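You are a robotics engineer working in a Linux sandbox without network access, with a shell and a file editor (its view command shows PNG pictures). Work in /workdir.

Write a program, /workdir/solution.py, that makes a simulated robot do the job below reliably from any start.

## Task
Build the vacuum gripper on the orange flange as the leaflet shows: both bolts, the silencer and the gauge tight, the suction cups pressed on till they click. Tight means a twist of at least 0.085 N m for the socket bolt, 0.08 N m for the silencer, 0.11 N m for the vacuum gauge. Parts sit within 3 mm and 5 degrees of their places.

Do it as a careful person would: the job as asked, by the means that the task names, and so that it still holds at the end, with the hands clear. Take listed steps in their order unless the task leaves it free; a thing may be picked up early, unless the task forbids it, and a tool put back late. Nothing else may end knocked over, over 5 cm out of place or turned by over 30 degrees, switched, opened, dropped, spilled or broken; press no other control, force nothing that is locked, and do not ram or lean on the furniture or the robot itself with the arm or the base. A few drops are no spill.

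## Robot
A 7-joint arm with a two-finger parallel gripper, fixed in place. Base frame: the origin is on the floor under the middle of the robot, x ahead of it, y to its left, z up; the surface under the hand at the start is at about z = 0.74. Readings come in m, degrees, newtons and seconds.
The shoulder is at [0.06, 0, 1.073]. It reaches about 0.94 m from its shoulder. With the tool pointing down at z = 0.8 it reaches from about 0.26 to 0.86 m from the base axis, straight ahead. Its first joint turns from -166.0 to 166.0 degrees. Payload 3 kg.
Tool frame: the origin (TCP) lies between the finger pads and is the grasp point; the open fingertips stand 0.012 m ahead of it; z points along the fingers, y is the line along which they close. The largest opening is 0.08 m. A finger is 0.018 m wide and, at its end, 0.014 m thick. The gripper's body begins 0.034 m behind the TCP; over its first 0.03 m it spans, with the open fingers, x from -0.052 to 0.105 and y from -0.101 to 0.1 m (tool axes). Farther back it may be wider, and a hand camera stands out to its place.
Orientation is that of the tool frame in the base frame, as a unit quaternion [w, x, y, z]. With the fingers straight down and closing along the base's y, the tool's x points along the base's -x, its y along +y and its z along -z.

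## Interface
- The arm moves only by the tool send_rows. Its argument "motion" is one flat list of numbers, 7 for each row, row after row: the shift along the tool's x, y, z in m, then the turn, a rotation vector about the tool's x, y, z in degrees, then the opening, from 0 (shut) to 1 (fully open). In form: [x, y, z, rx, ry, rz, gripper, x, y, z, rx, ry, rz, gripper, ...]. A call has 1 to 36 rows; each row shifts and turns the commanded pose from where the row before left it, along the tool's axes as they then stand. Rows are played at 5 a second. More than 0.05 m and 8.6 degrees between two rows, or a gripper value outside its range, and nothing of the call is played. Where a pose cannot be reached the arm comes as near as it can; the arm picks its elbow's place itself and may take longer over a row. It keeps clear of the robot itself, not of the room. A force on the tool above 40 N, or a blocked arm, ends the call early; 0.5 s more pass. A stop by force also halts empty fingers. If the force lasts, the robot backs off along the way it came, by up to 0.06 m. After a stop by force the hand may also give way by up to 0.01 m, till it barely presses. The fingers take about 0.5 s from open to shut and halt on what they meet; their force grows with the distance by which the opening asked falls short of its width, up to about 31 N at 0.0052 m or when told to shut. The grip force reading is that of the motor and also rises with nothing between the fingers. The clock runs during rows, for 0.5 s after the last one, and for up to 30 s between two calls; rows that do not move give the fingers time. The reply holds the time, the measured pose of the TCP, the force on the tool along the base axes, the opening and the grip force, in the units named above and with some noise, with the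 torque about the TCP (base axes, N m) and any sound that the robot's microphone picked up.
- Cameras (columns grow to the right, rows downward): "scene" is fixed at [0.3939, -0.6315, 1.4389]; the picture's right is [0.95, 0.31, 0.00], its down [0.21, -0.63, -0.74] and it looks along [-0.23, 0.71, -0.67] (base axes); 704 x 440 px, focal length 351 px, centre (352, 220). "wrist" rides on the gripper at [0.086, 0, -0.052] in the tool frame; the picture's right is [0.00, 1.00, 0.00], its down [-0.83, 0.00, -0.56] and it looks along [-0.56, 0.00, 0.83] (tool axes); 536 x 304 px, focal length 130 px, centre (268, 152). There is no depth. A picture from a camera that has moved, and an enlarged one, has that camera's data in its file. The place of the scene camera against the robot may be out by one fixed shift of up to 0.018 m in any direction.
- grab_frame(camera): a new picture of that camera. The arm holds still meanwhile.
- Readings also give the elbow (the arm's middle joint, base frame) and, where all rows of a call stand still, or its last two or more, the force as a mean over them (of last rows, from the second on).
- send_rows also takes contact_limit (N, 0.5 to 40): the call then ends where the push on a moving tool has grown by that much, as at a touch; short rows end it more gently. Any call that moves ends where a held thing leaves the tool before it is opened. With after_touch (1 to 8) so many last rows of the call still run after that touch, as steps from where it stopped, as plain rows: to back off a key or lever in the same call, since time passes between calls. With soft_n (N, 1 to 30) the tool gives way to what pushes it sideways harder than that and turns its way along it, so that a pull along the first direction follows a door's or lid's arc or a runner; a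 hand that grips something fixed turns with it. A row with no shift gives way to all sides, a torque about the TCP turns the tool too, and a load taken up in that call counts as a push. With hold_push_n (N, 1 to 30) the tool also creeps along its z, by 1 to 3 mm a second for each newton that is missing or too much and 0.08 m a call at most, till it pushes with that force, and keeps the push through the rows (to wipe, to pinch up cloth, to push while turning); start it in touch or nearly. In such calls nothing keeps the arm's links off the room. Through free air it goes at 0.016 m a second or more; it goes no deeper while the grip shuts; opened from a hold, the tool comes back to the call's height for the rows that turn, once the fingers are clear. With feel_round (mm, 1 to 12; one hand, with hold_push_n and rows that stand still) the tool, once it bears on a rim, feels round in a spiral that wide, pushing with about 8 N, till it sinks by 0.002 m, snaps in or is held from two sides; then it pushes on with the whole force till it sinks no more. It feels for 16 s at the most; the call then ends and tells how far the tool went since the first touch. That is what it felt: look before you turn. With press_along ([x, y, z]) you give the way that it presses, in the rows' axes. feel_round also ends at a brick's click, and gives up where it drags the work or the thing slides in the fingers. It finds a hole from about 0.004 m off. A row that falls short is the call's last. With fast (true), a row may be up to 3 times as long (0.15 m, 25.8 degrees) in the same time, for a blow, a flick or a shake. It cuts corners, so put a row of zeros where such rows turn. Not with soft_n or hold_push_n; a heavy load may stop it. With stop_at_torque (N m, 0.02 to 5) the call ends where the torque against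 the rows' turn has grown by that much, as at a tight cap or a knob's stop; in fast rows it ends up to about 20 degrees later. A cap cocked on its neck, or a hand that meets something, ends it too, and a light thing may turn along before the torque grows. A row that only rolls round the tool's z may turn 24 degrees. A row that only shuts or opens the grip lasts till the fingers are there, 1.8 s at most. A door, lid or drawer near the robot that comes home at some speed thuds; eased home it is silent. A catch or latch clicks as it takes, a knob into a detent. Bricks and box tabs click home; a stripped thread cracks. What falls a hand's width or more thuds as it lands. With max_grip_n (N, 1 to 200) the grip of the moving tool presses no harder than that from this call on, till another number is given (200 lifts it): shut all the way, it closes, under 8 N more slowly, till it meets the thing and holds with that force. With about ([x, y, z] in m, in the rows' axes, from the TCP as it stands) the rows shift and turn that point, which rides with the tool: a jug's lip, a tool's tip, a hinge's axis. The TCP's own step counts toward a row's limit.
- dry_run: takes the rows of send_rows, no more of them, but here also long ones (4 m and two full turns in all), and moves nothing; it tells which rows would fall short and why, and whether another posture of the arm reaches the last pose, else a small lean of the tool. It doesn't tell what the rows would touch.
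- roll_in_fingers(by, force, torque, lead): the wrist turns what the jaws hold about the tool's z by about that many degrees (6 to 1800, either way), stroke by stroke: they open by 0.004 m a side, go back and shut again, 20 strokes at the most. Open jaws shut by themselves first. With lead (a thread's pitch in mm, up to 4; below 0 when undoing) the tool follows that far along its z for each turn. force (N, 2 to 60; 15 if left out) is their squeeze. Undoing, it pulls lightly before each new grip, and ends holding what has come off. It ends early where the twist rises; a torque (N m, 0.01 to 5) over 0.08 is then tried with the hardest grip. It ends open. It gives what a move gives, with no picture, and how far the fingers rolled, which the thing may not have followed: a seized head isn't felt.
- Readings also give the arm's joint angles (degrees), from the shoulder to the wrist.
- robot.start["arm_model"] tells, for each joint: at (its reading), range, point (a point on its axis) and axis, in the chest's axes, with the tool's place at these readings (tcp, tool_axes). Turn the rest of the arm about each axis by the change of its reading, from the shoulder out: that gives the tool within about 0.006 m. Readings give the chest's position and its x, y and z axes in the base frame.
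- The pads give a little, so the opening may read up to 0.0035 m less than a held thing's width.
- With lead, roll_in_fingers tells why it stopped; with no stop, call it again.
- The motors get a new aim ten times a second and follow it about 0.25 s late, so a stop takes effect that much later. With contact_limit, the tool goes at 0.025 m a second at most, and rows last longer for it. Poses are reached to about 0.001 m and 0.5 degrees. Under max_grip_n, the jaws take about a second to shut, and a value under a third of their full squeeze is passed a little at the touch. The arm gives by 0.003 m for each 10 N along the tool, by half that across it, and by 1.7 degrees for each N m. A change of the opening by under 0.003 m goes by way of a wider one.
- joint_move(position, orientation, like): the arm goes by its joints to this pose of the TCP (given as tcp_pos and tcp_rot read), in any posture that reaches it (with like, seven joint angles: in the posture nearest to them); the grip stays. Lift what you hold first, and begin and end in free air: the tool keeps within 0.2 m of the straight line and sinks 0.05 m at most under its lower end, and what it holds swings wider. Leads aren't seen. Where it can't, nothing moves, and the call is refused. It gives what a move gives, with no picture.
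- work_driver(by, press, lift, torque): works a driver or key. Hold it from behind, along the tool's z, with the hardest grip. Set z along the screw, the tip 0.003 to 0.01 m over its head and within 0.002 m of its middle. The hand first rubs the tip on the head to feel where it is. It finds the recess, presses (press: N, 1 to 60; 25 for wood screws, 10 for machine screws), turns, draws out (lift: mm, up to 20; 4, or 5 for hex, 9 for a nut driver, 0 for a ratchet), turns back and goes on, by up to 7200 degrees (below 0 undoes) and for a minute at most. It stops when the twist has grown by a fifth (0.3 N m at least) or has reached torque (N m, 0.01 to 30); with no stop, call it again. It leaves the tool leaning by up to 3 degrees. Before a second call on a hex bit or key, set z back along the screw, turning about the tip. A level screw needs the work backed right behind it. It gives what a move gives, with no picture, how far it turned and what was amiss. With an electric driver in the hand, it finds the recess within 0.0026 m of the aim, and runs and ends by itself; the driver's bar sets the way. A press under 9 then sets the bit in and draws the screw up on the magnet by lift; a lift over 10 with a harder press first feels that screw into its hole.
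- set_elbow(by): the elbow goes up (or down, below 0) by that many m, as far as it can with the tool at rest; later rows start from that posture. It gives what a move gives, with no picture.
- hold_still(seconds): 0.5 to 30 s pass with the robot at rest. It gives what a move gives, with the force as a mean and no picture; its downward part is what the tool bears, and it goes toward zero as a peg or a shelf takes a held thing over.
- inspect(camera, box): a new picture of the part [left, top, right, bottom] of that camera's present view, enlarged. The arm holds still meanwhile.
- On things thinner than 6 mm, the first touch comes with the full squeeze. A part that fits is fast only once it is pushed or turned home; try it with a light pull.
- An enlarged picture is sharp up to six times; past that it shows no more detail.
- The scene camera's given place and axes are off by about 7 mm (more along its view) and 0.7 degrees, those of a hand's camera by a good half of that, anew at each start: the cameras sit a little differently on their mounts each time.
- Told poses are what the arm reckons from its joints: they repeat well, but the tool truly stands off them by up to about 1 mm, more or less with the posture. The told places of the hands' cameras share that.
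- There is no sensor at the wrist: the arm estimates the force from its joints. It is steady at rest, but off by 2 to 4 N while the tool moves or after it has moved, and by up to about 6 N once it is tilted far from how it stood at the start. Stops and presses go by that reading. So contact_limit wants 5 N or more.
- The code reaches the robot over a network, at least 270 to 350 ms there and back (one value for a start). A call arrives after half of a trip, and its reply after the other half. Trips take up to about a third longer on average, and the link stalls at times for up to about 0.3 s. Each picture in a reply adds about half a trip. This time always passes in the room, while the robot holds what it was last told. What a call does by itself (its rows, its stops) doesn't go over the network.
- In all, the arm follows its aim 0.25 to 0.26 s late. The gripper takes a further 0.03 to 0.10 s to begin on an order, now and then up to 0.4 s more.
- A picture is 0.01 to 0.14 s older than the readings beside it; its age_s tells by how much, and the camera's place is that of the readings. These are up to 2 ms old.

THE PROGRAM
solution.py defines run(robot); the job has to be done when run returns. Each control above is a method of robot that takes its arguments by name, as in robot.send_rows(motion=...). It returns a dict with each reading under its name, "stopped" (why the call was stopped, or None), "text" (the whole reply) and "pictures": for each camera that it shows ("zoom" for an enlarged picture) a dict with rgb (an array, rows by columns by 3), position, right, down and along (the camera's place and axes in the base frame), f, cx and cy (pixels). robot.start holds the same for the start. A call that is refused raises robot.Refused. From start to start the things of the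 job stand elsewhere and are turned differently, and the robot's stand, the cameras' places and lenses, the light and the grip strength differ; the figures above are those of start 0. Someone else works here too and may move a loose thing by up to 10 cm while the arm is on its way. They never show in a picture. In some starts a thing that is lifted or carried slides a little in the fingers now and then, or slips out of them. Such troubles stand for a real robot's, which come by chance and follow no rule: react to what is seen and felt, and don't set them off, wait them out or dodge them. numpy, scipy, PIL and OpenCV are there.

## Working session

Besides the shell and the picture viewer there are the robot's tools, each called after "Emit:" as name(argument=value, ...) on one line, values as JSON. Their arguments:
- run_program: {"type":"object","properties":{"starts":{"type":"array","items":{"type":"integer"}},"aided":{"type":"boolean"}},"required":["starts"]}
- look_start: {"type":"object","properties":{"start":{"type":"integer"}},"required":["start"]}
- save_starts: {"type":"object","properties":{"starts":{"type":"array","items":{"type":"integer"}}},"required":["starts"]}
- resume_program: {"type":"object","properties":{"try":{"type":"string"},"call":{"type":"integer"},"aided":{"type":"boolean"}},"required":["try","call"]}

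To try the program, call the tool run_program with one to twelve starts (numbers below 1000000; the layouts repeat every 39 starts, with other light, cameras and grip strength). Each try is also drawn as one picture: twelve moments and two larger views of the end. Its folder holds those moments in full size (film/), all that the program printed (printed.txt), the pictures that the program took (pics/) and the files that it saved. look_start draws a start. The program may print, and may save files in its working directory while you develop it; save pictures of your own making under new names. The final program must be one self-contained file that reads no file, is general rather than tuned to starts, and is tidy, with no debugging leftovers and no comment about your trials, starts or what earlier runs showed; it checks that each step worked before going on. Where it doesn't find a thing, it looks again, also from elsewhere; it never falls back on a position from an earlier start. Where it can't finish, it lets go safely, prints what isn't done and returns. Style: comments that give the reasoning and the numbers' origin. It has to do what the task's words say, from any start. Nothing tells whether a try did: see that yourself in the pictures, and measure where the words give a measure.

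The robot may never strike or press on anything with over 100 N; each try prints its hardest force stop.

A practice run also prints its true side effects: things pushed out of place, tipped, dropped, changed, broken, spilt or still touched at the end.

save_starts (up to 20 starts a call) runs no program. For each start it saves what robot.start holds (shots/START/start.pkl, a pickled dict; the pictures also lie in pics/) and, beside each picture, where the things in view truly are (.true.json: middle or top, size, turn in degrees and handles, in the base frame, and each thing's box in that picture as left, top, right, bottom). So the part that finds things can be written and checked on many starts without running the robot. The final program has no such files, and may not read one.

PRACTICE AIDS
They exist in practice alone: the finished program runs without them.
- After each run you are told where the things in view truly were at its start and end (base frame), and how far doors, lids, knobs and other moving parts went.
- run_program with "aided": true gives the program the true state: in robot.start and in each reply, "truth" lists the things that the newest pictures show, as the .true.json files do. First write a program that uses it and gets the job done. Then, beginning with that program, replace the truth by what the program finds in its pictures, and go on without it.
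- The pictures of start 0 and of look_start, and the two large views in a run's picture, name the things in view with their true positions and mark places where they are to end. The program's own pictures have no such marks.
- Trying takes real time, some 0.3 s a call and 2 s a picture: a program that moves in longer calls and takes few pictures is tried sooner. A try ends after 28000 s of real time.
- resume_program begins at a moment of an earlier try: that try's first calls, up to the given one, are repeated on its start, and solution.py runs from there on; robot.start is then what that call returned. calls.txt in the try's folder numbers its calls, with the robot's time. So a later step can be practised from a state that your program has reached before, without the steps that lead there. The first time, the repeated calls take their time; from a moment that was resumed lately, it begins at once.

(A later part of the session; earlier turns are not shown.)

```bash
cd /workdir; cat src/10_geometry.py src/20_arm.py src/30_camera.py src/40_shapes.py
```

```text
"""Build the vacuum gripper on the orange flange, in the order of the leaflet.

Lengths are in mm and angles in degrees; only the calls to the robot use metres.
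A pose is a 4 x 4 matrix. A part's own frame has its origin in the middle of its
underside, with z up as it stands in the finished gripper.
"""
import contextlib
import itertools

import cv2
import numpy as np
from scipy import ndimage
from scipy.spatial import cKDTree
from scipy.spatial.transform import Rotation

BENCH = 740.0  # height of the bench, from the robot's description
UP = np.array([0.0, 0.0, 1.0])


class Trouble(Exception):
    """A step did not work; the text says what was seen or felt."""


# ---------------------------------------------------------------- poses

def shift(x=0.0, y=0.0, z=0.0):
    pose = np.eye(4)
    pose[:3, 3] = x, y, z
    return pose


def turn(x=0.0, y=0.0, z=0.0):
    """The pose of a rotation vector."""
    pose = np.eye(4)
    pose[:3, :3] = cv2.Rodrigues(np.radians([x, y, z]))[0]
    return pose


def nudge(six):
    """The pose of a shift (three numbers) and a rotation vector (three more)."""
    return shift(*six[:3]) @ turn(*six[3:])


def invert(pose):
    back = np.eye(4)
    back[:3, :3] = pose[:3, :3].T
    back[:3, 3] = -pose[:3, 3] @ pose[:3, :3]
    return back


def place(pose, points):
    return np.asarray(points, float) @ pose[:3, :3].T + pose[:3, 3]


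def rotation_of(pose):
    return Rotation.from_matrix(pose[:3, :3]).as_rotvec(degrees=True)


def gap(a, b):
    """Distance and angle between two poses."""
    step = invert(a) @ b
    return np.linalg.norm(step[:3, 3]), np.linalg.norm(rotation_of(step))


def azimuth(vector):
    return np.degrees(np.arctan2(vector[1], vector[0]))


def wrap(angle, low=-180.0):
    return (angle - low) % 360.0 + low


def tilt_of(pose):
    return np.degrees(np.arccos(np.clip(pose[2, 2], -1, 1)))


def hand_pose(at, yaw, lean=0.0):
    """Fingers down at `at`, the camera side facing `yaw` and raised by `lean`."""
    return shift(*at) @ turn(z=yaw) @ turn(x=180) @ turn(y=lean)


def yaw_of(tool):
    """Where the camera side faces; read off the closing line, which stays level."""
    return azimuth(tool[:3, 1]) + 90.0


def raised(pose, by):
    return shift(z=by) @ pose


def backed(tool, by):
    return tool @ shift(z=-by)


def grid(*axes):
    return np.stack(np.meshgrid(*axes, indexing="ij"), -1)


def span(low, high, step):
    return np.linspace(low, high, max(2, int(np.ceil(abs(high - low) / step)) + 1))


# ---------------------------------------------------------------- the arm

class Arm:
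    """Moves in base coordinates, on top of the robot's relative rows."""

    def __init__(self, robot):
        self.robot = robot
        start = robot.start
        model = start["arm_model"]
        chest = 1000 * np.array(start["chest position"])
        self.rest = np.array(model["at"])
        self.limits = np.array(model["range"])
        self.axes = np.array(model["axis"])
        self.pivots = 1000 * np.array(model["point"]) + chest
        self.rest_tool = shift(*(1000 * np.array(model["tcp"]) + chest))
        self.rest_tool[:3, :3] = np.array(model["tool_axes"]).T
        self.shoulder = self.pivots[0]
        self.sounds, self.cut = [], 0.0
        self.note(start)
        self.aim = self.pose.copy()
        self.opening = 80.0

    def note(self, reply):
        self.reply = reply
        w, x, y, z = reply["tcp_rot"]
        self.pose = shift(*(1000 * np.array(reply["tcp_pos"])))
        self.pose[:3, :3] = Rotation.from_quat([x, y, z, w]).as_matrix()
        self.width = 1000 * reply["width"]
        self.force = np.array(reply.get("mean force", reply["wrist_force"]))
        self.sounds += [str(reply["heard"])] if "heard" in reply else []
        # The wrist turns from -209 to 119 degrees; paths cut the circle in the gap between.
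        # With the elbow swung aside the gap lies elsewhere, so the cut keeps clear of the present pose.
        now = wrap(self.wrist_turn(self.pose), reply["joint angles"][6] - 180)
        self.cut = np.clip(-225, now - 350, now - 10)
        return reply

    def call(self, name, **given):
        return self.note(getattr(self.robot, name)(**given))

    # -- kinematics, for planning only

    def forward(self, angles):
        chain, pivots, axes = np.eye(4), [], []
        for axis, pivot, by in zip(self.axes, self.pivots, angles - self.rest):
            pivots.append(place(chain, pivot))
            axes.append(chain[:3, :3] @ axis)
            joint = turn(*(axis * by))
            joint[:3, 3] = pivot - joint[:3, :3] @ pivot
            chain = chain @ joint
        return chain @ self.rest_tool, np.array(pivots), np.array(axes)

    def wrist_turn(self, tool):
        """About what the last joint reads at this pose."""
        return wrap(azimuth(tool[:3, 3] - self.shoulder) + 180 - yaw_of(tool), self.cut)

    def posture(self, tool):
        """Joint angles and pivots for a pose with the elbow up, or None if it is out of easy reach."""
        angles = np.array([azimuth(tool[:3, 3] - self.shoulder), 25, 0, 100, 0, 60, self.wrist_turn(tool)])
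        # The third joint swings the elbow aside, which it does only as far as it must.
        damping = np.diag([25.0, 25, 4000, 25, 200, 25, 25])
        for _ in range(30):
            now, pivots, axes = self.forward(angles)
            miss = np.r_[tool[:3, 3] - now[:3, 3], 300 * np.radians(rotation_of(tool @ invert(now)))]
            if np.linalg.norm(miss) < 0.5:
                break
            effect = np.c_[np.cross(axes, now[:3, 3] - pivots), 300 * axes]
            step = np.linalg.solve(effect @ effect.T + damping, effect @ miss)
            angles += np.degrees(step) * min(1.0, 0.5 / np.abs(step).max())
        else:
            return None
        inside = (angles > self.limits[:, 0] + 5).all() and (angles < self.limits[:, 1] - 5).all()
        # The arm is straight when its elbow reads 27 degrees; a forearm rolled far may flip a wrist that is bent little.
        return (angles, pivots) if inside and angles[3] > 38 and abs(angles[4]) < (68 if angles[5] > 45 else 55) else None

    # -- moving

    def between(self, start, goal, steps):
        """Poses along a straight line; the hand turns the way round that its wrist allows."""
        yaws = yaw_of(start), yaw_of(goal)
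        swing = wrap(azimuth(goal[:3, 3] - self.shoulder) - azimuth(start[:3, 3] - self.shoulder))
        spin = swing - self.wrist_turn(goal) + self.wrist_turn(start)
        first, last = (turn(z=-yaw) @ shift(*-pose[:3, 3]) @ pose for yaw, pose in zip(yaws, (start, goal)))
        tip = rotation_of(invert(first) @ last)
        count = steps(np.linalg.norm(goal[:3, 3] - start[:3, 3]), abs(spin) + np.linalg.norm(tip))
        return [shift(*(start[:3, 3] + part * (goal[:3, 3] - start[:3, 3]))) @ turn(z=yaws[0] + part * spin)
                @ first @ turn(*(part * tip)) for part in np.arange(1, count + 1) / count]

    def play(self, poses, **options):
        """Send poses as rows. Returns why the robot stopped, or None."""
        for begin in range(0, len(poses), 36):
            motion = []
            for pose in poses[begin:begin + 36]:
                step = invert(self.aim) @ pose
                motion += [*(step[:3, 3] / 1000), *rotation_of(step), self.opening / 80]
                self.aim = pose
            reply = self.call("send_rows", motion=[float(value) for value in motion], **options)
            if reply["stopped"] or "out of reach" in reply["text"]:
                self.aim = self.pose.copy()
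                return reply["stopped"] or "it is out of reach"
        return None

    def leave_to(self, name, **given):
        """Call a control that moves the hand by itself, and take over where it ends."""
        reply = self.call(name, **given)
        self.aim = self.pose.copy()
        return reply

    def line(self, goal, speed, start=None):
        """Rows to the goal at `speed` mm a second; the robot plays five a second, of 8.6 degrees at most."""
        return self.between(self.aim if start is None else start, goal,
                            lambda far, angle: max(1, int(np.ceil(max(5 * far / speed, angle / 8.0)))))

    def go(self, *goals, speed=150.0):
        """Move through free air."""
        poses = []
        for goal in goals:
            poses += self.line(goal, speed, poses[-1] if poses else None)
        stopped = self.play(poses)
        if not stopped and not self.arrived():
            self.call("hold_still", seconds=0.5)
            if not self.arrived() and np.linalg.norm(self.force) < 9:
                # Nothing is in the way, so the robot's aim has drifted from the one kept here.
                self.aim = self.pose.copy()
                stopped = self.play(self.line(goals[-1], 30))
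        if stopped or not self.arrived(6.0):
            self.aim = self.pose.copy()
            raise Trouble(f"the arm did not get where it was sent ({stopped or 'it fell short'})")

    def lag(self):
        """How far the hand stands sideways from its aim."""
        return (self.aim - self.pose)[:3, 3] * [1, 1, 0]

    def home_in(self, goal, back, point=(0, 0, 0), within=0.35):
        """Come in, against the direction `back`, so that `point` of the tool really stands where the goal has it.

        Friction leaves the joints up to 2 mm off their aim, and tiny moves stick. The miss stays
        the same during a descent, so it is read off and the descent is repeated with it allowed for.
        """
        bias = self.lag()
        for attempt in range(5):
            self.go(shift(*bias) @ goal, speed=20)
            miss = place(self.pose, point) - place(goal, point)
            if (np.hypot(*miss[:2]) < within + 0.08 * attempt and abs(miss[2]) < 1.0) or attempt == 4:
                return
            bias -= miss
            self.go(shift(*(bias + 7 * back)) @ goal, speed=35)

    def lower(self, goal, force, speed=12.0):
        """Go straight down to the goal's height, or until something pushes back with `force`."""
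        self.play(self.line(raised(self.aim, goal[2, 3] - self.aim[2, 3]), speed), contact_limit=force)

    def arrived(self, within=2.5):
        far, angle = gap(self.pose, self.aim)
        return far < within and angle < within / 2.7

    def jaws(self, opening, force=None):
        """Set the fingers; an opening of 0 grips with `force` newtons."""
        self.opening = float(np.clip(opening, 0, 80))
        self.play([self.aim] * 2, **({"max_grip_n": force} if force else {}))


# ---------------------------------------------------------------- pictures

class View:
    """One picture with its camera. The camera's axes are right, down and along."""

    def __init__(self, picture, correction=np.eye(4)):
        self.rgb = picture["rgb"]
        self.focal = picture["f"]
        self.centre = np.array([picture["cx"], picture["cy"]]) - 0.5  # pixel 0 spans 0 to 1
        self.told = shift(*(1000 * picture["position"]))
        axes = np.stack([picture["right"], picture["down"], picture["along"]], 1)
        self.told[:3, :3] = Rotation.from_matrix(axes).as_matrix()
        self.pose = self.told @ correction
        self.smooth = cv2.GaussianBlur(self.rgb.astype(np.float32), (0, 0), 0.7)
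        self.last_gradient = None, None

    def gradient(self, blur):
        """The gradient after so many pixels of blur; its angle is doubled, so that light and dark may be either way round."""
        if self.last_gradient[0] != blur:
            image = cv2.GaussianBlur(self.smooth, (0, 0), max(0.3, blur))
            dx, dy = (cv2.Sobel(image, cv2.CV_32F, *order) * (1 + blur) / 8 for order in ((1, 0), (0, 1)))
            self.last_gradient = blur, np.dstack([(dx * dx - dy * dy).sum(2), 2 * (dx * dy).sum(2)])
        return self.last_gradient[1]

    def project(self, points, camera=None):
        camera = self.pose if camera is None else camera
        local = (points - camera[:3, 3]) @ camera[:3, :3]
        return self.centre + self.focal * local[..., :2] / np.maximum(local[..., 2:], 1e-3)

    def shows(self, pixels, border=2):
        height, width = self.rgb.shape[:2]
        return ((pixels >= border) & (pixels <= [width - 1 - border, height - 1 - border])).all(-1)

    def sample(self, image, pixels):
        """Values of an image of this view's size at a two-dimensional array of pixels."""
        return cv2.remap(image, pixels.astype(np.float32), None, cv2.INTER_LINEAR, borderMode=cv2.BORDER_REPLICATE)


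class HandCamera:
    """The wrist camera. `correction` takes its told place to the true one."""

    FOCAL, CENTRE, SIZE = 130.1, np.array([268.0, 152.0]), np.array([536.0, 304.0])
    # Its told place on the hand: 86 mm out, 52 mm back, looking inward by 34.2 degrees.
    MOUNT = shift(86.4, 0, -52) @ turn(y=-34.17) @ turn(z=90)

    def __init__(self, arm):
        self.arm = arm
        self.correction = np.eye(4)

    def pixels(self, points, tool):
        local = place(invert(tool @ self.MOUNT @ self.correction), points)
        return self.CENTRE + self.FOCAL * local[..., :2] / np.maximum(local[..., 2:], 1e-3)

    def whole(self):
        return View(self.arm.robot.grab_frame(camera="wrist")["pictures"]["wrist"], self.correction)

    def part(self, low, high):
        """An enlarged part of the picture; past six times there is no more detail."""
        size = self.SIZE * np.clip(((high - low) / self.SIZE).max(), 1 / 6, 1)
        low = np.clip((low + high - size) / 2, 0, self.SIZE - size)
        box = [int(round(value)) for value in (*low, *(low + size))]
        return View(self.arm.robot.inspect(camera="wrist", box=box)["pictures"]["zoom"], self.correction)

    def mosaic(self):
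        """The picture down to the fingers, put together from four parts enlarged 8/3 times."""
        tiles = [[self.arm.robot.inspect(camera="wrist", box=[left, top, left + 201, top + 114])["pictures"]["zoom"]
                  for left in (67, 268)] for top in (0, 114)]
        rgb = np.vstack([np.hstack([tile["rgb"] for tile in row]) for row in tiles])
        return View({**tiles[0][0], "rgb": rgb}, self.correction)

    def close_up(self, points):
        pixels = np.clip(self.pixels(points, self.arm.pose), 0, self.SIZE)
        return self.part(pixels.min(0), pixels.max(0))

    def tool_at(self, view):
        """Where the hand stood for a picture."""
        return view.told @ invert(self.MOUNT)


# ---------------------------------------------------------------- shapes of the things

class Shape:
    """A thing as turned bodies and slabs, with the edges that show in pictures.

    turned: (x, y, [(radius, z), ...]) with z rising; their outlines are edges too.
    slabs:  (low corner, high corner); with a `rounding`, their outlines are edges too.
    rings:  (x, y, z, radius) circles, and lines: (from, to), that show as edges.
    """

    def __init__(self, turned=(), slabs=(), rings=(), lines=(), outlined=True, rounding=0.0):
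        self.cones = [(x, y, *a, *b) for x, y, profile in turned for a, b in zip(profile, profile[1:]) if b[1] > a[1]]
        self.slabs = [np.array(slab, float) for slab in slabs]
        self.rings, self.lines, self.outlined, self.rounding = list(rings), list(lines), outlined, rounding
        self.length = max([cone[5] for cone in self.cones] + [high[2] for _, high in self.slabs])

    def edges(self, eye):
        """Points on the edges, and the edges' directions there, as seen from `eye`."""
        points, along = [], []
        for x, y, z, radius in self.rings:
            angle = np.linspace(0, 2 * np.pi, int(np.clip(5 * radius, 20, 72)), endpoint=False)
            cos, sin = np.cos(angle), np.sin(angle)
            points.append(np.c_[x + radius * cos, y + radius * sin, z + 0 * cos])
            along.append(np.c_[-sin, cos, 0 * cos])
        lines = list(self.lines)
        for x, y, r0, z0, r1, z1 in self.cones if self.outlined else ():
            # A line of sight grazes a cone where the cone's radius at eye level is its tangent's foot.
            grazing = (r0 + (r1 - r0) * (eye[2] - z0) / (z1 - z0)) / max(np.hypot(eye[0] - x, eye[1] - y), 1e-6)
            if z1 - z0 > 2.5 and abs(grazing) < 1:
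                for angle in np.arctan2(eye[1] - y, eye[0] - x) + np.arccos(grazing) * np.array([1, -1]):
                    cos, sin = np.cos(angle), np.sin(angle)
                    lines.append(((x + r0 * cos, y + r0 * sin, z0), (x + r1 * cos, y + r1 * sin, z1)))
        for slab in self.slabs if self.rounding else ():
            # Each rounded edge is a rod along an edge of the slab's core.
            corners = dots(*(slab + [[self.rounding], [-self.rounding]]).T)
            for start, end in itertools.combinations(corners, 2):
                if (start != end).sum() == 1:
                    out = np.cross(end - start, eye - start)
                    out *= self.rounding / np.linalg.norm(out)
                    lines += [(start + out, end + out), (start - out, end - out)]
        for start, end in np.array(lines, float):
            length = np.linalg.norm(end - start)
            count = int(np.clip(length / 1.5, 2, 30))
            points.append(start + np.outer((np.arange(count) + 0.5) / count, end - start))
            along.append(np.tile((end - start) / length, (count, 1)))
        return np.concatenate(points), np.concatenate(along)

    def contains(self, points, grown=-0.15):
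        inside = np.zeros(points.shape[:-1], bool)
        height = points[..., 2]
        for x, y, r0, z0, r1, z1 in self.cones:
            level = (height > z0 - grown) & (height < z1 + grown)
            near = points[level]
            radius = np.interp(near[:, 2], (z0, z1), (r0, r1)) + grown
            inside[level] |= (near[:, 0] - x) ** 2 + (near[:, 1] - y) ** 2 < radius ** 2
        for low, high in self.slabs:
            beyond = np.maximum(low - points, points - high) + self.rounding
            if self.rounding:
                inside |= np.linalg.norm(np.maximum(beyond, 0), axis=-1) < self.rounding + grown
            else:
                inside |= (beyond < grown).all(-1)
        return inside

    def pieces(self, step):
        """For each of its convex pieces, points all over the surface."""
        for x, y, r0, z0, r1, z1 in self.cones:
            levels = [(np.interp(z, (z0, z1), (r0, r1)), z) for z in span(z0, z1, step)]
            levels += [(r, z) for edge, z in ((r0, z0), (r1, z1)) for r in span(0, edge, step)[:-1]]
            yield np.concatenate([hoop(radius, z, x, y, step) for radius, z in levels])
        for low, high in self.slabs:
            block = grid(*(span(a, b, step) for a, b in zip(low, high))).reshape(-1, 3)
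            yield block[((block == low) | (block == high)).any(1)]

    def skin(self, step=4.0):
        return np.concatenate(list(self.pieces(step)))


def hoop(radius, z, x=0.0, y=0.0, step=6.0):
    angle = np.linspace(0, 2 * np.pi, max(int(2 * np.pi * radius / step), 6 if radius else 1), endpoint=False)
    return np.c_[x + radius * np.cos(angle), y + radius * np.sin(angle), z + 0 * angle]


def dots(xs, ys, zs):
    return grid(xs, ys, zs).reshape(-1, 3).astype(float)


def rod(radius, low, high, x=0.0, y=0.0):
    return x, y, [(radius, low), (radius, high)]


def border(half_x, half_y, z, corner):
    """The four straight edges of a rectangle with rounded corners."""
    return [edge for side in (1, -1) for edge in (
        ((corner - half_x, side * half_y, z), (half_x - corner, side * half_y, z)),
        ((side * half_x, corner - half_y, z), (side * half_x, half_y - corner, z)))]


# All sizes were measured in close-up pictures. Bolts and dowels lie on a circle of 19 mm;
# the thick dowel is on the +y side, and so disc and plate go on in one way only.
BOLT_PLACES = ((19.0, 0.0), (-19.0, 0.0))
STEM_PLACES = tuple(itertools.product((70.0, -70.0), (28.0, -28.0)))
PORT_PLACE = (45.0, 0.0)
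FLANGE_TOP = BENCH + 50.0

# The flange's frame lies in its top face.
FLANGE = Shape(
    turned=[rod(32, -42, -19), rod(29, -19, 0), rod(8, 0, 4), rod(4, 0, 24, y=19), rod(2.5, 0, 24, y=-19)],
    slabs=[((-55, -45, -50), (55, 45, -42))],
    rings=[(0, 0, 0, 28.9)] + [(x, y, 0, 3.1) for x, y in BOLT_PLACES]
    + [(x, y, -40.7, 4.9) for x in (45, -45) for y in (35, -35)],
    outlined=False)
FLANGE_FACE = Shape(turned=[rod(32, -42, -19), rod(29, -19, 0)], rings=[(0, 0, 0, 29), (0, 0, -19, 32), (0, 0, -42, 32)])
DOWELS = Shape(turned=[rod(4, 0, 23, y=19), rod(2.5, 0, 23, y=-19)], rings=[(0, 19, 23, 4), (0, -19, 23, 2.5)])

DISC = Shape(
    turned=[rod(28.4, 0, 14)],
    rings=[(0, 0, 14, 28.4), (0, 0, 0, 28.4), (0, 0, 14, 8.5), (0, 19, 14, 4.4), (0, -19, 14, 2.9)]
    + [(x, y, 14, 3.45) for x, y in BOLT_PLACES])
PLATE = Shape(
    turned=[rod(10, 7, 26.5), rod(7.45, 7, 37.6, *PORT_PLACE), rod(6, 7, 22, x=-45)]
    + [(x, y, [(5, 7), (5, 39.6), (3.3, 39.6), (3.3, 46.5)]) for x, y in STEM_PLACES],
    slabs=[((-84, -41, 0), (84, 41, 7))],
    rings=[(0, 19, 7, 4.3), (0, -19, 7, 2.75), (0, 0, 26.1, 6.2), (*PORT_PLACE, 37.1, 4.6), (*PORT_PLACE, 37.6, 7.45)]
    + [(x, y, 7, 3.35) for x, y in BOLT_PLACES] + [(x, y, 46.2, 3.3) for x, y in STEM_PLACES],
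    lines=border(84, 41, 7, 12))
BOLT = Shape(turned=[(0, 0, [(1.8, 0), (3, 1.8), (3, 26.2), (4.85, 26.2), (4.85, 31.9)])],
             rings=[(0, 0, 31.9, 4.85), (0, 0, 26.2, 4.85), (0, 0, 1.8, 3)])
CARTRIDGE = Shape(turned=[(0, 0, [(5, 0), (5.9, 1), (6, 34.7), (4.5, 36.2)])],
                  rings=[(0, 0, 36.2, 2.2), (0, 0, 34.7, 6), (0, 0, 1, 5.9)])
SILENCER = Shape(turned=[(0, 0, [(13.05, 0), (13.05, 25.9), (11.8, 27.1)])], rings=[(0, 0, 25.9, 13.05), (0, 0, 0.3, 13.05)])
GAUGE = Shape(turned=[(0, 0, [(4.5, 0), (4.5, 15.4), (14.8, 15.4), (14.8, 25.6), (13.5, 27.2)])],
              rings=[(0, 0, 27.2, 12.6), (0, 0, 25.6, 14.8), (0, 0, 15.4, 14.8), (0, 0, 0.4, 4.5)])
CUP = Shape(turned=[(0, 0, [(7.2, 0), (7.5, 1.2), (7.5, 10.8), (13, 14), (13, 15.5), (8.5, 19.8), (15, 25), (15, 26)])],
            rings=[(0, 0, 26, 15), (0, 0, 25, 15), (0, 0, 14, 13), (0, 0, 0.3, 7.2)])

KEY = Shape(turned=[rod(2.8, 0, 78)], slabs=[((-28, -9, 78), (28, 9, 96))], rings=[(0, 0, 0.3, 2.7)], rounding=4.5)
SHAFT = Shape(turned=[rod(2.8, 0, 78)], rings=KEY.rings)
HANDLE, HANDLE_LEVEL = Shape(slabs=[((-28, -9, -9), (28, 9, 9))], rounding=4.5), 87
KEY_SEAT = shift(50, 0, 5) @ turn(z=90)  # the key stands in the drilled block with its handle across it
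BLOCK = Shape(slabs=[((-68, -24, 0), (68, 24, 22))], lines=border(68, 24, 22, 3),
              rings=[(x, 0, 22, radius) for x, radius in ((50, 3.3), (12, 6.3), (-20, 3.2), (-50, 3.2))])
BOARD = Shape(turned=[rod(3, 6, 15, x) for x in (-69, -23, 23, 69)], slabs=[((-95, -22, 0), (95, 22, 6))],
              lines=border(95, 22, 6, 3), outlined=False)
STAND = Shape(turned=[rod(19, 0, 10)], rings=[(0, 0, 10, 19), (0, 0, 10, 4.4)])
LEAFLET = Shape(slabs=[((-215, 0, 0), (215, 3, 318))])  # its frame leans back with it


def finger_slabs(opening):
    """The fingers in the tool's frame: a 14 mm tip, and a shank that bends outward by 12 mm."""
    slabs = []
    for side in (1, -1):
        for half_x, inner, outer, z0, z1 in ((9, 0, 14, -7, 12), (10, 3, 20, -15, -7), (10.5, 8, 26, -34, -15)):
            y0, y1 = sorted((side * (opening / 2 + inner), side * (opening / 2 + outer)))
            slabs.append(((-half_x, y0, z0), (half_x, y1, z1)))
    return slabs


# The rest of the hand, from side views: body, the box on its back, camera, the camera's stalk, wrist.
HAND_SLABS = [((-21, -101, -60), (21, 101, -34)), ((-28, -103, -135), (28, 103, -60)),
              ((-54, -19, -85), (-28, 19, -47)), ((74, -19, -88), (102, 19, -51)), ((74, -19, -90), (112, 19, -62)),
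              ((28, -8, -104), (74, 8, -68)), ((-45, -45, -200), (45, 45, -112))]


def hand_shape(opening):
    return Shape(slabs=finger_slabs(opening) + HAND_SLABS[:1])
```

```bash
cd /workdir; cat src/50_fit.py src/60_find.py
```

```text
# ---------------------------------------------------------------- fitting shapes to pictures

RAY_STEPS = np.r_[np.arange(1, 10, 1.0), np.arange(10, 110, 2.0)]
HAND_STEPS = np.arange(60, 125, 4.0)  # the hand stands this far from its camera


def in_sight(points, eye, bodies):
    """Which points none of the (shape, pose) bodies hides from `eye`."""
    rays = eye - points
    lengths = np.linalg.norm(rays, axis=1, keepdims=True)
    steps = np.c_[np.minimum(RAY_STEPS, lengths), np.maximum(lengths - HAND_STEPS, 1)]
    path = points[:, None] + (rays / lengths)[:, None] * steps[..., None]
    hidden = np.zeros(len(points), bool)
    for shape, pose in bodies:
        hidden |= shape.contains(place(invert(pose), path)).any(1)
    return ~hidden


class Outline:
    """The edges of a shape that one picture should show, and where it does show them."""

    def __init__(self, shape, pose, view, others=()):
        self.view = view
        eye = view.pose[:3, 3]
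        points, along = shape.edges(place(invert(pose), eye))
        world = place(pose, points)
        keep = in_sight(world, eye, [(shape, pose), *others, *getattr(view, "screens", ())])
        keep &= view.shows(view.project(world))
        self.points, self.along = points[keep], along[keep]
        self.scale = view.focal / np.linalg.norm(pose[:3, 3] - eye)  # pixels per mm

    def drawn(self, pose):
        """Pixels of the edge points and the edges' normals there."""
        pixels = self.view.project(place(pose, self.points))
        tangent = self.view.project(place(pose, self.points + 0.1 * self.along)) - pixels
        tangent /= np.linalg.norm(tangent, axis=1, keepdims=True) + 1e-9
        return pixels, tangent[:, ::-1] * [-1, 1]

    def scores(self, poses, blur):
        """For each pose, how well edges of the right direction lie under the outline (0 to 1)."""
        if not len(self.points):
            return np.zeros(len(poses))
        field, poses = self.view.gradient(round(blur * self.scale, 1)), np.array(poses)
        world = self.points @ poses[:, :3, :3].transpose(0, 2, 1) + poses[:, None, :3, 3]
        pixels = self.view.project(world)
        tx, ty = np.moveaxis(self.view.project(world + 0.1 * self.along @ poses[:, :3, :3].transpose(0, 2, 1)) - pixels, -1, 0)
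        seen = self.view.sample(field, pixels)
        across = (seen[..., 0] * (ty * ty - tx * tx) - seen[..., 1] * 2 * tx * ty) / (tx * tx + ty * ty + 1e-12)
        strength = np.sqrt(np.maximum(across, 0)) * self.view.shows(pixels)
        return (strength / (strength + 8)).mean(1)

    def match(self, pose, reach):
        """Look across each edge, up to `reach` mm, for the strongest step in colour."""
        pixels, self.normals = self.drawn(pose)
        if not len(pixels):
            self.found, self.weights = pixels, np.zeros(0)
            return
        reach = max(2.0, reach * self.scale)
        offsets = np.arange(-reach - 1, reach + 1.01, 0.5)
        across = pixels[:, None] + self.normals[:, None] * offsets[:, None]
        sideways = self.normals[:, None, ::-1] * [1, -1]
        profile = sum(self.view.sample(self.view.smooth, across + side * sideways) for side in (-1, 0, 1)) / 3
        slope = np.linalg.norm(profile[:, 2:] - profile[:, :-2], axis=2)
        before, middle, after, offsets = slope[:, :-2], slope[:, 1:-1], slope[:, 2:], offsets[2:-2]
        merit = middle * (middle >= before) * (middle > after) * np.exp(-(offsets / reach) ** 2)
        best = np.arange(len(pixels)), merit.argmax(1)
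        bend = np.minimum(before[best] - 2 * middle[best] + after[best], -1e-6)
        offset = offsets[best[1]] + 0.25 * (before[best] - after[best]) / bend
        self.found = pixels + self.normals * offset[:, None]
        # Steps under 4 grey levels a pixel are grain; from 25 on they count in full.
        self.weights = np.minimum(1, middle[best] / 25) * (middle[best] > 4) * (merit[best] > 0)

    def misses(self, pose, camera=None):
        return ((self.view.project(place(pose, self.points), camera) - self.found) * self.normals).sum(1)

    def borne_out(self, pose):
        """Which edge points have a picture edge within 0.3 mm (or a pixel)."""
        return (self.weights > 0) & (np.abs(self.misses(pose)) < max(1.0, 0.3 * self.scale))


def solve_robustly(misses, weights, spread, start, slack):
    """Gauss-Newton with Cauchy weights; `spread` is how far each value is expected from zero."""
    values, free = start.copy(), np.flatnonzero(spread)
    for _ in range(4):
        now = misses(values)
        effect = np.stack([(misses(values + 0.01 * np.eye(len(values))[i]) - now) / 0.01 for i in free], 1)
        # Neighbouring edge points err alike, so each counts as if it were 2 pixels uncertain.
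        weight = weights / (1 + (now / slack) ** 2) / 2.0 ** 2
        prior = np.diag(1 / spread[free] ** 2)
        values[free] -= np.linalg.solve(effect.T * weight @ effect + prior,
                                        effect.T * weight @ now + prior @ values[free])
    return values


class Fit:
    """A shape's pose fitted to pictures. `support` is the share of its edges that they bear out."""

    def __init__(self, shape, pose, views, spread, others=(), reaches=(1.5, 0.8, 0.5, 0.4), about=np.eye(4)):
        spread, values = np.array(spread, float), np.zeros(6)
        pivot, back = pose @ about, invert(about)
        for round_, reach in enumerate(reaches):
            if round_ in (0, 2):
                self.outlines = [Outline(shape, pose, view, others) for view in views]
            for outline in self.outlines:
                outline.match(pose, reach)
            values = solve_robustly(
                lambda six: np.concatenate([outline.misses(pivot @ nudge(six) @ back) for outline in self.outlines]),
                np.concatenate([outline.weights for outline in self.outlines]), spread, values, max(0.6, 1.5 * reach))
            pose = pivot @ nudge(values) @ back
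        good = [outline.borne_out(pose) for outline in self.outlines]
        self.pose, self.change = pose, values
        self.support = sum(map(np.sum, good)) / max(sum(map(len, good)), 20)
        # A picture in which nearly all of it is hidden speaks neither for nor against.
        self.last_support = (good[-1].sum() + 5) / (len(good[-1]) + 10)


def best_of(shape, poses, views, others=(), blur=0.4):
    """The pose, of many that are alike, under which the pictures show the most of a shape."""
    middle = poses[len(poses) // 2]
    scores = sum(Outline(shape, middle, view, others).scores(poses, blur) for view in views)
    return poses[int(np.argmax(scores))]


def shifted(pose, reach, step):
    """A pose moved about on the bench."""
    return [shift(x, y) @ pose for x in span(-reach, reach, step) for y in span(-reach, reach, step)]


def spun(pose, reach, step):
    return [pose @ turn(z=angle) for angle in span(-reach, reach, step)]


def search(shape, pose, views, reach, others=()):
    """Slide a shape over the bench, coarsely and then finely, to where it shows best."""
    step = max(0.7, reach / 20)
    pose = best_of(shape, shifted(pose, reach, step), views, others, blur=step / 2)
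    return best_of(shape, shifted(pose, 1.5 * step, step / 2), views, others, blur=step / 4)


def hunt(shape, pose, views, spread, about=np.eye(4), others=()):
    """Search in six ways at once: a cloud of poses is drawn ever more tightly round its best ones."""
    dice, outlines = np.random.default_rng(0), [Outline(shape, pose, view, others) for view in views]
    pivot, back, best = pose @ about, invert(about), np.zeros((1, 6))
    for width, blur in ((1.0, 1.2), (0.4, 0.8), (0.2, 0.5), (0.1, 0.3)):
        cloud = best[dice.integers(len(best), size=2000)] + dice.normal(size=(2000, 6)) * spread * width
        poses = [pivot @ nudge(six) @ back for six in cloud]
        best = cloud[np.argsort(-sum(outline.scores(poses, blur) for outline in outlines))[:30]]
    return pivot @ nudge(best[0]) @ back


def pattern(marks, pose, view, others):
    """How much fine pattern a picture shows at these points on a round part's side; NaN if they hardly show."""
    eye = place(invert(pose), view.pose[:3, 3])
    points = place(pose, marks[marks[:, :2] @ eye[:2] > 0.75 * np.hypot(*marks[0, :2]) * np.hypot(*eye[:2])])
    shown = in_sight(points, view.pose[:3, 3], [*others, *view.screens])
    if shown.mean() < 0.4 or np.hypot(*eye[:2]) < 0.3 * np.linalg.norm(eye):
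        return np.nan
    light, scale = np.log(view.smooth.sum(2) + 20), view.focal / np.linalg.norm(eye)
    fine = cv2.GaussianBlur(light, (0, 0), 0.12 * scale) - cv2.GaussianBlur(light, (0, 0), 0.5 * scale)
    return np.abs(view.sample(fine, view.project(points[shown])[None])).mean()


def calibrate(views, flange):
    """The hand camera's correction and the flange's pose, from pictures of the flange all round.

    Turning the wrist over a fixed thing shows where the camera sits against the hand's axis.
    Its height cannot be told from the flange's, so the flange is held at its known height.
    """
    outlines = []
    for view in views:
        guesses = [search(FLANGE, raised(flange, by), [view], 24) for by in (-7, 0, 7)]
        fit = max((Fit(FLANGE, guess, [view], (5, 5, 5, 1, 1, 3), reaches=(2.5, 1.5, 0.8, 0.5)) for guess in guesses),
                  key=lambda fit: fit.support)
        if fit.support > 0.6:
            outlines += fit.outlines
    if len(outlines) < len(views) - 1:
        raise Trouble("the flange does not show well enough to calibrate the hand camera")

    def misses(values):
        return np.concatenate([outline.misses(flange @ nudge(values[6:]), outline.view.told @ nudge(values[:6]))
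                               for outline in outlines])

    values = np.zeros(12)
    weights = np.concatenate([outline.weights for outline in outlines])
    for slack in (30, 3, 0.8):
        values = solve_robustly(misses, weights, np.array([5, 5, 5, 1, 1, 1, 20, 20, 0, 0, 0, 5.0]), values, slack)
    return nudge(values[:6]), flange @ nudge(values[6:])


# ---------------------------------------------------------------- finding the things

SEEN, CLOTH, RED, GREEN, BLUE, YELLOW, BRASS, WOOD, WHITE, GREY, DARK, BLACK = (1 << bit for bit in range(12))
ANY_PAINT = (1 << 12) - 1


def spot_flange(view):
    """How well, and about where, a picture shows something orange with blue bench all round it."""
    ground = grid(span(-400, 1000, 4), span(-1000, 1000, 4), [BENCH + 22])[:, :, 0]
    pixels = view.project(ground)
    _, red, blue = np.moveaxis(view.sample(tints(view), pixels), -1, 0)
    orange = view.shows(pixels) & (red > 0.5) & (red < 1.3) & (blue < -0.15)
    bench = view.shows(pixels) & (blue - red > 0.08) & (blue > -0.02)
    radius = np.linalg.norm(grid(span(-120, 120, 4), span(-120, 120, 4)), axis=-1)

    def share(mask, within):
        return cv2.filter2D(mask.astype(np.float32), -1, (within / within.sum()).astype(np.float32))

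    score = np.minimum(share(orange, radius < 42), 0.15) * share(bench, (radius > 70) & (radius < 115)) ** 3
    score = ndimage.gaussian_filter(score, 3)
    return score.max(), ground[np.unravel_index(score.argmax(), score.shape)]


def tints(view):
    """Logarithms of brightness, of red against green and of blue against green."""
    red, green, blue = np.moveaxis(np.log(view.smooth + 8), -1, 0)
    return np.dstack([green, red - green, blue - green])


def sort_paints(view, cloth):
    """Mark each pixel with its paints. They are told against the bench's blue, which cancels the light.

    The bounds lie about midway between the values that the paints take in pictures.
    """
    tint = tints(view)
    bare = np.abs(tint[..., 1:] - cloth[1:]).max(-1) < 0.08
    light, red, blue = np.moveaxis(tint - (np.median(tint[bare], 0) if bare.mean() > 0.02 else cloth), -1, 0)
    neutral = (np.abs(red - 0.15) < 0.1) & (np.abs(blue + 0.13) < 0.12)
    dull = (np.abs(red) < 0.35) & (np.abs(blue) < 0.25)
    warm = (red > 0.22) & (red < 0.6)
    view.paints = (SEEN + CLOTH * ((np.abs(red + 0.02) < 0.09) & (np.abs(blue - 0.03) < 0.1) & (light > -0.75))
                   + RED * (red > 0.9) + GREEN * ((red < -0.4) & (blue < 0.0)) + BLUE * ((red < -0.15) & (blue > 0.28))
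                   + YELLOW * (warm & (blue < -1.0)) + BRASS * (warm & (blue < -0.55))
                   + WOOD * (warm & (blue < -0.28) & (blue > -0.75))
                   + WHITE * (neutral & (light > 0.15)) + GREY * (neutral & (light > -0.7))
                   + DARK * (dull & (light < -0.35)) + BLACK * (dull & (light < -0.7))).astype(np.uint16)


def paints_at(view, points):
    """The paints that a picture shows at these points; 0 where it tells nothing."""
    pixels = view.project(points)
    shown = view.shows(pixels, 0)
    column, row = np.moveaxis(np.rint(pixels * shown[..., None]).astype(int), -1, 0)
    return view.paints[row, column] * shown


def wipe(view, shape, pose, paints=ANY_PAINT):
    """Take the pixels that a known thing explains out of the search for others."""
    cover = np.zeros(view.paints.shape, np.uint8)
    for piece in shape.pieces(6.0):
        points = place(pose, piece)
        points = points[(points - view.pose[:3, 3]) @ view.pose[:3, 2] > 5]
        if len(points):
            cv2.fillConvexPoly(cover, cv2.convexHull(np.rint(view.project(points)).astype(np.int32)), 1)
    cover = cv2.dilate(cover, np.ones((5, 5), np.uint8)) > 0
    view.paints[cover & (view.paints & paints > 0)] = 0


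class Kind:
    """A kind of thing.

    patches: (paint, points) that tell it in pictures; the first is the one that is looked for.
    paints:  all that it shows.
    tilts:   the angles of its axis from upright at which it can rest on the bench.
    spin:    after how many degrees about its axis it looks the same again; 0 if it is round.
    marks:   points on rings or ribs near its bottom, where its outline does not tell the ends apart.
    """

    def __init__(self, name, shape, patches, paints, tilts=(0,), spin=0, marks=None):
        self.name, self.shape, self.patches, self.paints = name, shape, patches, paints
        self.spin, self.marks = spin, marks
        self.skin = shape.skin(4.0 if shape.length < 100 else 10.0)
        self.middle = np.array([0, 0, shape.length / 2])
        self.rests = []
        for tilt in tilts:
            rest = turn(x=-tilt) @ shift(*-self.middle)
            self.rests.append(raised(rest, -place(rest, self.skin)[:, 2].min()))

    def likeness(self, poses, views):
        """For each pose, how far the pictures show the patches in their paints (0 to 1)."""
        poses, product = np.array(poses), 1.0
        for paint, points in self.patches:
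            world = points @ poses[:, :3, :3].transpose(0, 2, 1) + poses[:, None, :3, 3]
            seen = np.concatenate([paints_at(view, world) for view in views], 1)
            # A patch that is hidden in nearly all pictures counts as half missing.
            doubt = 0.2 * len(points)
            product = product * ((seen & paint > 0).sum(1) + doubt / 2) / ((seen > 0).sum(1) + doubt)
        return product ** (1 / len(self.patches))


class Thing:
    def __init__(self, kind, pose, mounted=False):
        self.kind, self.pose, self.mounted = kind, pose, mounted
        self.perched = False  # loose, but caught on the way to its seat

    @property
    def middle(self):
        return place(self.pose, self.kind.middle)

    @property
    def skin(self):
        return place(self.pose, self.kind.skin)

    @property
    def body(self):
        return self.kind.shape, self.pose


def lies(pose):
    return 20 < tilt_of(pose) < 160


def hoops(*levels, step=6.0):
    return np.concatenate([hoop(radius, z, step=step) for radius, z in levels])


METAL = WHITE | GREY | BLACK
flange_kind = Kind("flange", FLANGE, [], METAL | WOOD | BRASS)
leaflet_kind = Kind("leaflet", LEAFLET, [(GREY, dots(span(-208, 208, 26), [0], (5, 12, 60))),
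                                         (CLOTH, np.r_[dots(span(-208, 208, 26), [-6], [-4]),
                                                       dots((-223, 223), [0], span(4, 40, 6))])], ANY_PAINT, [34], 360)
key_kind = Kind("hex key", KEY, [(YELLOW, dots(span(-25, 25, 7), (-6, 6), (81, 93)))], YELLOW | BRASS | METAL, (0, 90), 180)
block_kind = Kind("drilled block", BLOCK, [(WOOD, dots(span(-64, 64, 16), (-20, -10, 10, 20), (3, 21)))],
                  WOOD | BRASS | BLACK, spin=180)
board_kind = Kind("peg board", BOARD, [(WOOD, dots(span(-91, 91, 13), (-18, -8, 8, 18), [6]))], WOOD | METAL, spin=180)
stand_kind = Kind("gauge stand", STAND, [(WOOD, hoops((9, 10), (17, 10))), (CLOTH, hoops((30, 5)))], WOOD | BRASS | BLACK)
plate_kind = Kind("gripper plate", PLATE,
                  [(GREY, dots(span(-78, 78, 13), (-37, -14, 14, 37), [7])), (BRASS, hoop(5, 20, *PORT_PLACE, 3)),
                   (BRASS, np.concatenate([dots([x], [y], span(12, 42, 6)) for x, y in STEM_PLACES]))],
                  METAL | BRASS | WOOD | BLUE, spin=360)
disc_kind = Kind("adapter disc", DISC, [(RED, hoops((12.5, 14), (26, 14), (26, 2)))], RED | BLACK)
cup_kind = Kind("suction cup", CUP, [(GREEN, hoops((5, 2), (5, 7), (11, 15.6), (8, 22), (13.5, 25)))], GREEN | BLACK, (0, 180, 79, 67))
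# A dial that stands on edge is in shade and looks grey; where it faces away, the brass stub shows instead.
gauge_kind = Kind("vacuum gauge", GAUGE, [(METAL | DARK, hoops((5, 27), (10, 27), (13, 17), (13, 22))),
                                          (DARK, hoops((14.2, 18), (14.2, 25))),
                                          (GREY | BRASS, hoops((6, 27), (10.5, 27), (3, 2), (3, 6), (3, 10)))],
                  METAL | BRASS | WOOD, (0, 180, 90, 55))
silencer_kind = Kind("silencer", SILENCER, [(GREY, hoops((5, 27), (11, 26), (11.5, 14), (11.5, 2)))], METAL, (0, 180, 90),
                     marks=hoops(*[(13.05, z) for z in span(5, 9.5, 1)], step=0.5))
cartridge_kind = Kind("ejector cartridge", CARTRIDGE, [(BLUE, hoops(*[(4, z) for z in span(2, 34, 5)]))], BLUE | BLACK, (0, 180, 90),
                      marks=hoops(*[(6, ring + z) for ring in (5, 15) for z in span(-1, 1, 0.25)], step=1))
bolt_kind = Kind("socket bolt", BOLT, [(BLACK, hoops(*[(1.2, z) for z in span(2, 24, 4)], (3.2, 27), (3.2, 31)))], BLACK, (0, 180, 86))

# Large things come first, since they explain pixels that look like the small ones.
INVENTORY = ((block_kind, 1), (board_kind, 1), (plate_kind, 1), (disc_kind, 1), (stand_kind, 1), (cup_kind, 4),
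             (gauge_kind, 1), (silencer_kind, 1), (cartridge_kind, 1), (bolt_kind, 2))


def floor_at(points, things):
    """The height of what would bear a part at these places: the bench, or a flat thing on it."""
    floor = np.full(points.shape[:-1], BENCH)
    for thing in things:
        local = place(invert(thing.pose), points)[..., :2]
        for low, high in thing.kind.shape.slabs if thing.kind not in (key_kind, leaflet_kind) else ():
            over = ((local > low[:2]) & (local < high[:2])).all(-1)
            floor[over] = np.maximum(floor[over], thing.pose[2, 3] + high[2])
    return floor


def sweep(kind, rest, spot, views, reach, spin=360):
    """The likest pose of a thing that rests near `spot`, and its likeness."""
    size = np.ptp(place(rest, kind.skin)[:, :2], axis=0).max() / 2
    turning = kind.spin or 0 < tilt_of(rest) < 179
    swing = spin / 2 if turning else 0
    while True:
        step = reach / 4
        twist = np.degrees(step / size)
        offsets = dots(span(-reach, reach, step), span(-reach, reach, step), [0])
        poses = np.array([spot @ turn(z=angle) for angle in (span(-swing, swing, twist) if swing else [0])])
        poses = np.repeat(poses[None], len(offsets), 0)
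        poses[..., :3, 3] += offsets[:, None]
        poses = poses.reshape(-1, 4, 4)
        scores = kind.likeness(poses @ rest, views)
        # Of poses that score alike, the middle one is the best guess.
        best = poses[scores >= scores.max() - 0.005]
        spot = best[np.linalg.norm(best[:, :3, 3] - best[:, :3, 3].mean(0), axis=1).argmin()]
        if step < 1.2:
            return spot @ rest, scores.max()
        reach, swing = 1.4 * step, 1.4 * twist * bool(swing)


def settle(kind, pose, views, things, reaches=(2.5, 1.5, 1.0, 0.7)):
    """Fit a resting thing by its edges: it may shift and turn on the bench, but hardly rise."""
    level = invert(pose) @ shift(*place(pose, kind.middle))
    turning = kind.spin or 1 < tilt_of(pose) < 179
    near = [thing.body for thing in things if np.linalg.norm(thing.middle - pose[:3, 3]) < 200]
    return Fit(kind.shape, pose, views, (4, 4, 1.5, 0, 0, 5 * bool(turning)), near, reaches, level)


class Search:
    """Finds things on the bench in a set of painted views, round those that are known."""

    STEP = 3.0

    def __init__(self, views, bench, known):
        self.views, self.things = views, []
        # The bench is 1.3 m wide and 0.7 m deep, with the flange near its middle.
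        self.ground = place(bench, grid(span(-600, 700, self.STEP), span(-400, 450, self.STEP), [-50])[:, :, 0])
        cloth = sum(paints_at(view, self.ground) & CLOTH > 0 for view in views) > 0
        patches, _ = ndimage.label(ndimage.binary_opening(cloth, iterations=3))
        largest = np.argwhere(patches == np.bincount(patches.ravel())[1:].argmax() + 1)
        area = cv2.fillConvexPoly(np.zeros(cloth.shape, np.uint8), cv2.convexHull(largest[:, ::-1].astype(np.int32)), 1)
        self.area = ndimage.binary_erosion(area, iterations=3)
        self.yellow = self.thickest_yellow()
        for thing in known:
            self.add(thing)

    def thickest_yellow(self):
        """Points that fill the thickest thing that is yellow from all sides, which is the key's handle."""
        space = self.ground[::2, ::2, None] + UP * span(3, 183, 6)[:, None]
        seen = np.array([paints_at(view, space) for view in self.views])
        yellow = ((seen & YELLOW > 0).sum(0) > 0.7 * (seen > 0).sum(0) + 0.4) & self.area[::2, ::2, None]
        thickness = ndimage.gaussian_filter(yellow.astype(float), 1.3)
        core = space[np.unravel_index(thickness.argmax(), yellow.shape)]
        return space[yellow & (thickness > 0.55 * thickness.max()) & (np.linalg.norm(space - core, axis=-1) < 45)]

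    def add(self, thing):
        self.things.append(thing)
        for view in self.views:
            wipe(view, *thing.body, thing.kind.paints)

    def spots(self, kind, count):
        """Places where all views agree on the kind's paint."""
        paint, points = kind.patches[0]
        floor = self.ground.copy()
        floor[..., 2] = floor_at(floor, self.things)
        votes = 0
        for rest in kind.rests:
            seen = np.array([paints_at(view, floor + UP * place(rest, points)[:, 2].mean()) for view in self.views])
            votes = np.maximum(votes, ((seen & paint > 0).sum(0) / ((seen > 0).sum(0) + 0.5)) ** 2)
        size = np.linalg.norm(points[:, :2], axis=1).mean() / self.STEP
        votes = ndimage.gaussian_filter(votes * self.area, max(0.7, 0.7 * size))
        peaks = (votes == ndimage.maximum_filter(votes, int(size) + 5)) & (votes > 0.15 * votes.max())
        return floor[peaks][np.argsort(-votes[peaks])[:count]]

    def find(self, kind, count):
        """Add up to `count` things of a kind. Returns how many were found."""
        guesses, found = [], 0
        for spot in self.spots(kind, count + 3):
            reach = 40 if kind.spin else 12
            for rest in kind.rests:
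                pose, likeness = sweep(kind, rest, shift(*spot), self.views, reach)
                if likeness > 0.45:
                    if kind is block_kind:
                        pose = search(kind.shape, pose, self.views, 10)
                    fit = settle(kind, pose, self.views, self.things)
                    # Where two ways of standing look alike, upright is the likelier.
                    merit = likeness * (0.3 + fit.support) * (1.0 if tilt_of(rest) < 1 else 0.9)
                    guesses.append((merit, Thing(kind, fit.pose)))
        for merit, thing in sorted(guesses, key=lambda guess: -guess[0]):
            if found < count and merit > 0.55 and kind.likeness([thing.pose], self.views)[0] > 0.45 and all(
                    np.linalg.norm(thing.middle - other.middle) > 10 for other in self.things):
                thing.merit = merit
                self.add(thing)
                found += 1
        return found

    def find_key(self, block, held):
        """Settle which end of the block is the key's, and add the key unless it is held. False if it is missing."""
        ways = block.pose, block.pose @ turn(z=180)
        poses = [pose for way in ways for pose in spun(way @ KEY_SEAT, 90, 2)]
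        scores = key_kind.likeness(poses, self.views)
        if scores.max() > 0.4 and not held:
            block.pose = ways[2 * scores.argmax() // len(poses)]
            # The hole's play lets it lean by up to 6 degrees.
            self.add(Thing(key_kind, hunt(KEY, poses[scores.argmax()], self.views, (0.5, 0.5, 0, 4, 4, 15), others=[block.body])))
            return True
        block.pose = max(ways, key=lambda way: settle(block_kind, way, self.views, [], (0.7, 0.7)).support)
        return held or self.find_fallen_key()

    def find_fallen_key(self):
        """A fallen key may lie on anything, so its handle is fitted first and its shaft sought all round that."""
        if len(self.yellow) < 20:
            return False
        middle, views = self.yellow.mean(0), self.views
        near = [thing.body for thing in self.things if np.linalg.norm(thing.middle - middle) < 200]
        along = np.linalg.svd(self.yellow - middle)[2][0]
        handle = shift(*middle) @ turn(z=azimuth(along)) @ turn(y=-np.degrees(np.arcsin(along[2])))
        handle = hunt(HANDLE, handle, views, (4, 3, 3, 30, 10, 10), others=near)

        def evidence(pose):
            # A hidden shaft must not pass for a seen one, so edge points are counted up; bare ground scores 0.15.
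            outlines = [Outline(SHAFT, pose, view, near + [(HANDLE, handle)]) for view in views]
            return sum((outline.scores([pose], 0.8)[0] - 0.15) * len(outline.points) for outline in outlines)

        poses = [handle @ turn(x=angle) @ turn(y=skew) @ shift(z=-HANDLE_LEVEL)
                 for angle in range(0, 360, 3) for skew in (-2, 0, 2)]
        pose = max((pose for pose in poses if pose[2, 3] > BENCH - 6), key=evidence)
        pose = hunt(KEY, pose, views, (1, 1, 1, 2, 2, 3), shift(z=HANDLE_LEVEL), near)
        fit = Fit(KEY, pose, views, (1, 1, 1, 1, 1, 1), near)
        if fit.support > 0.5:
            self.add(Thing(key_kind, fit.pose))
        return fit.support > 0.5
```

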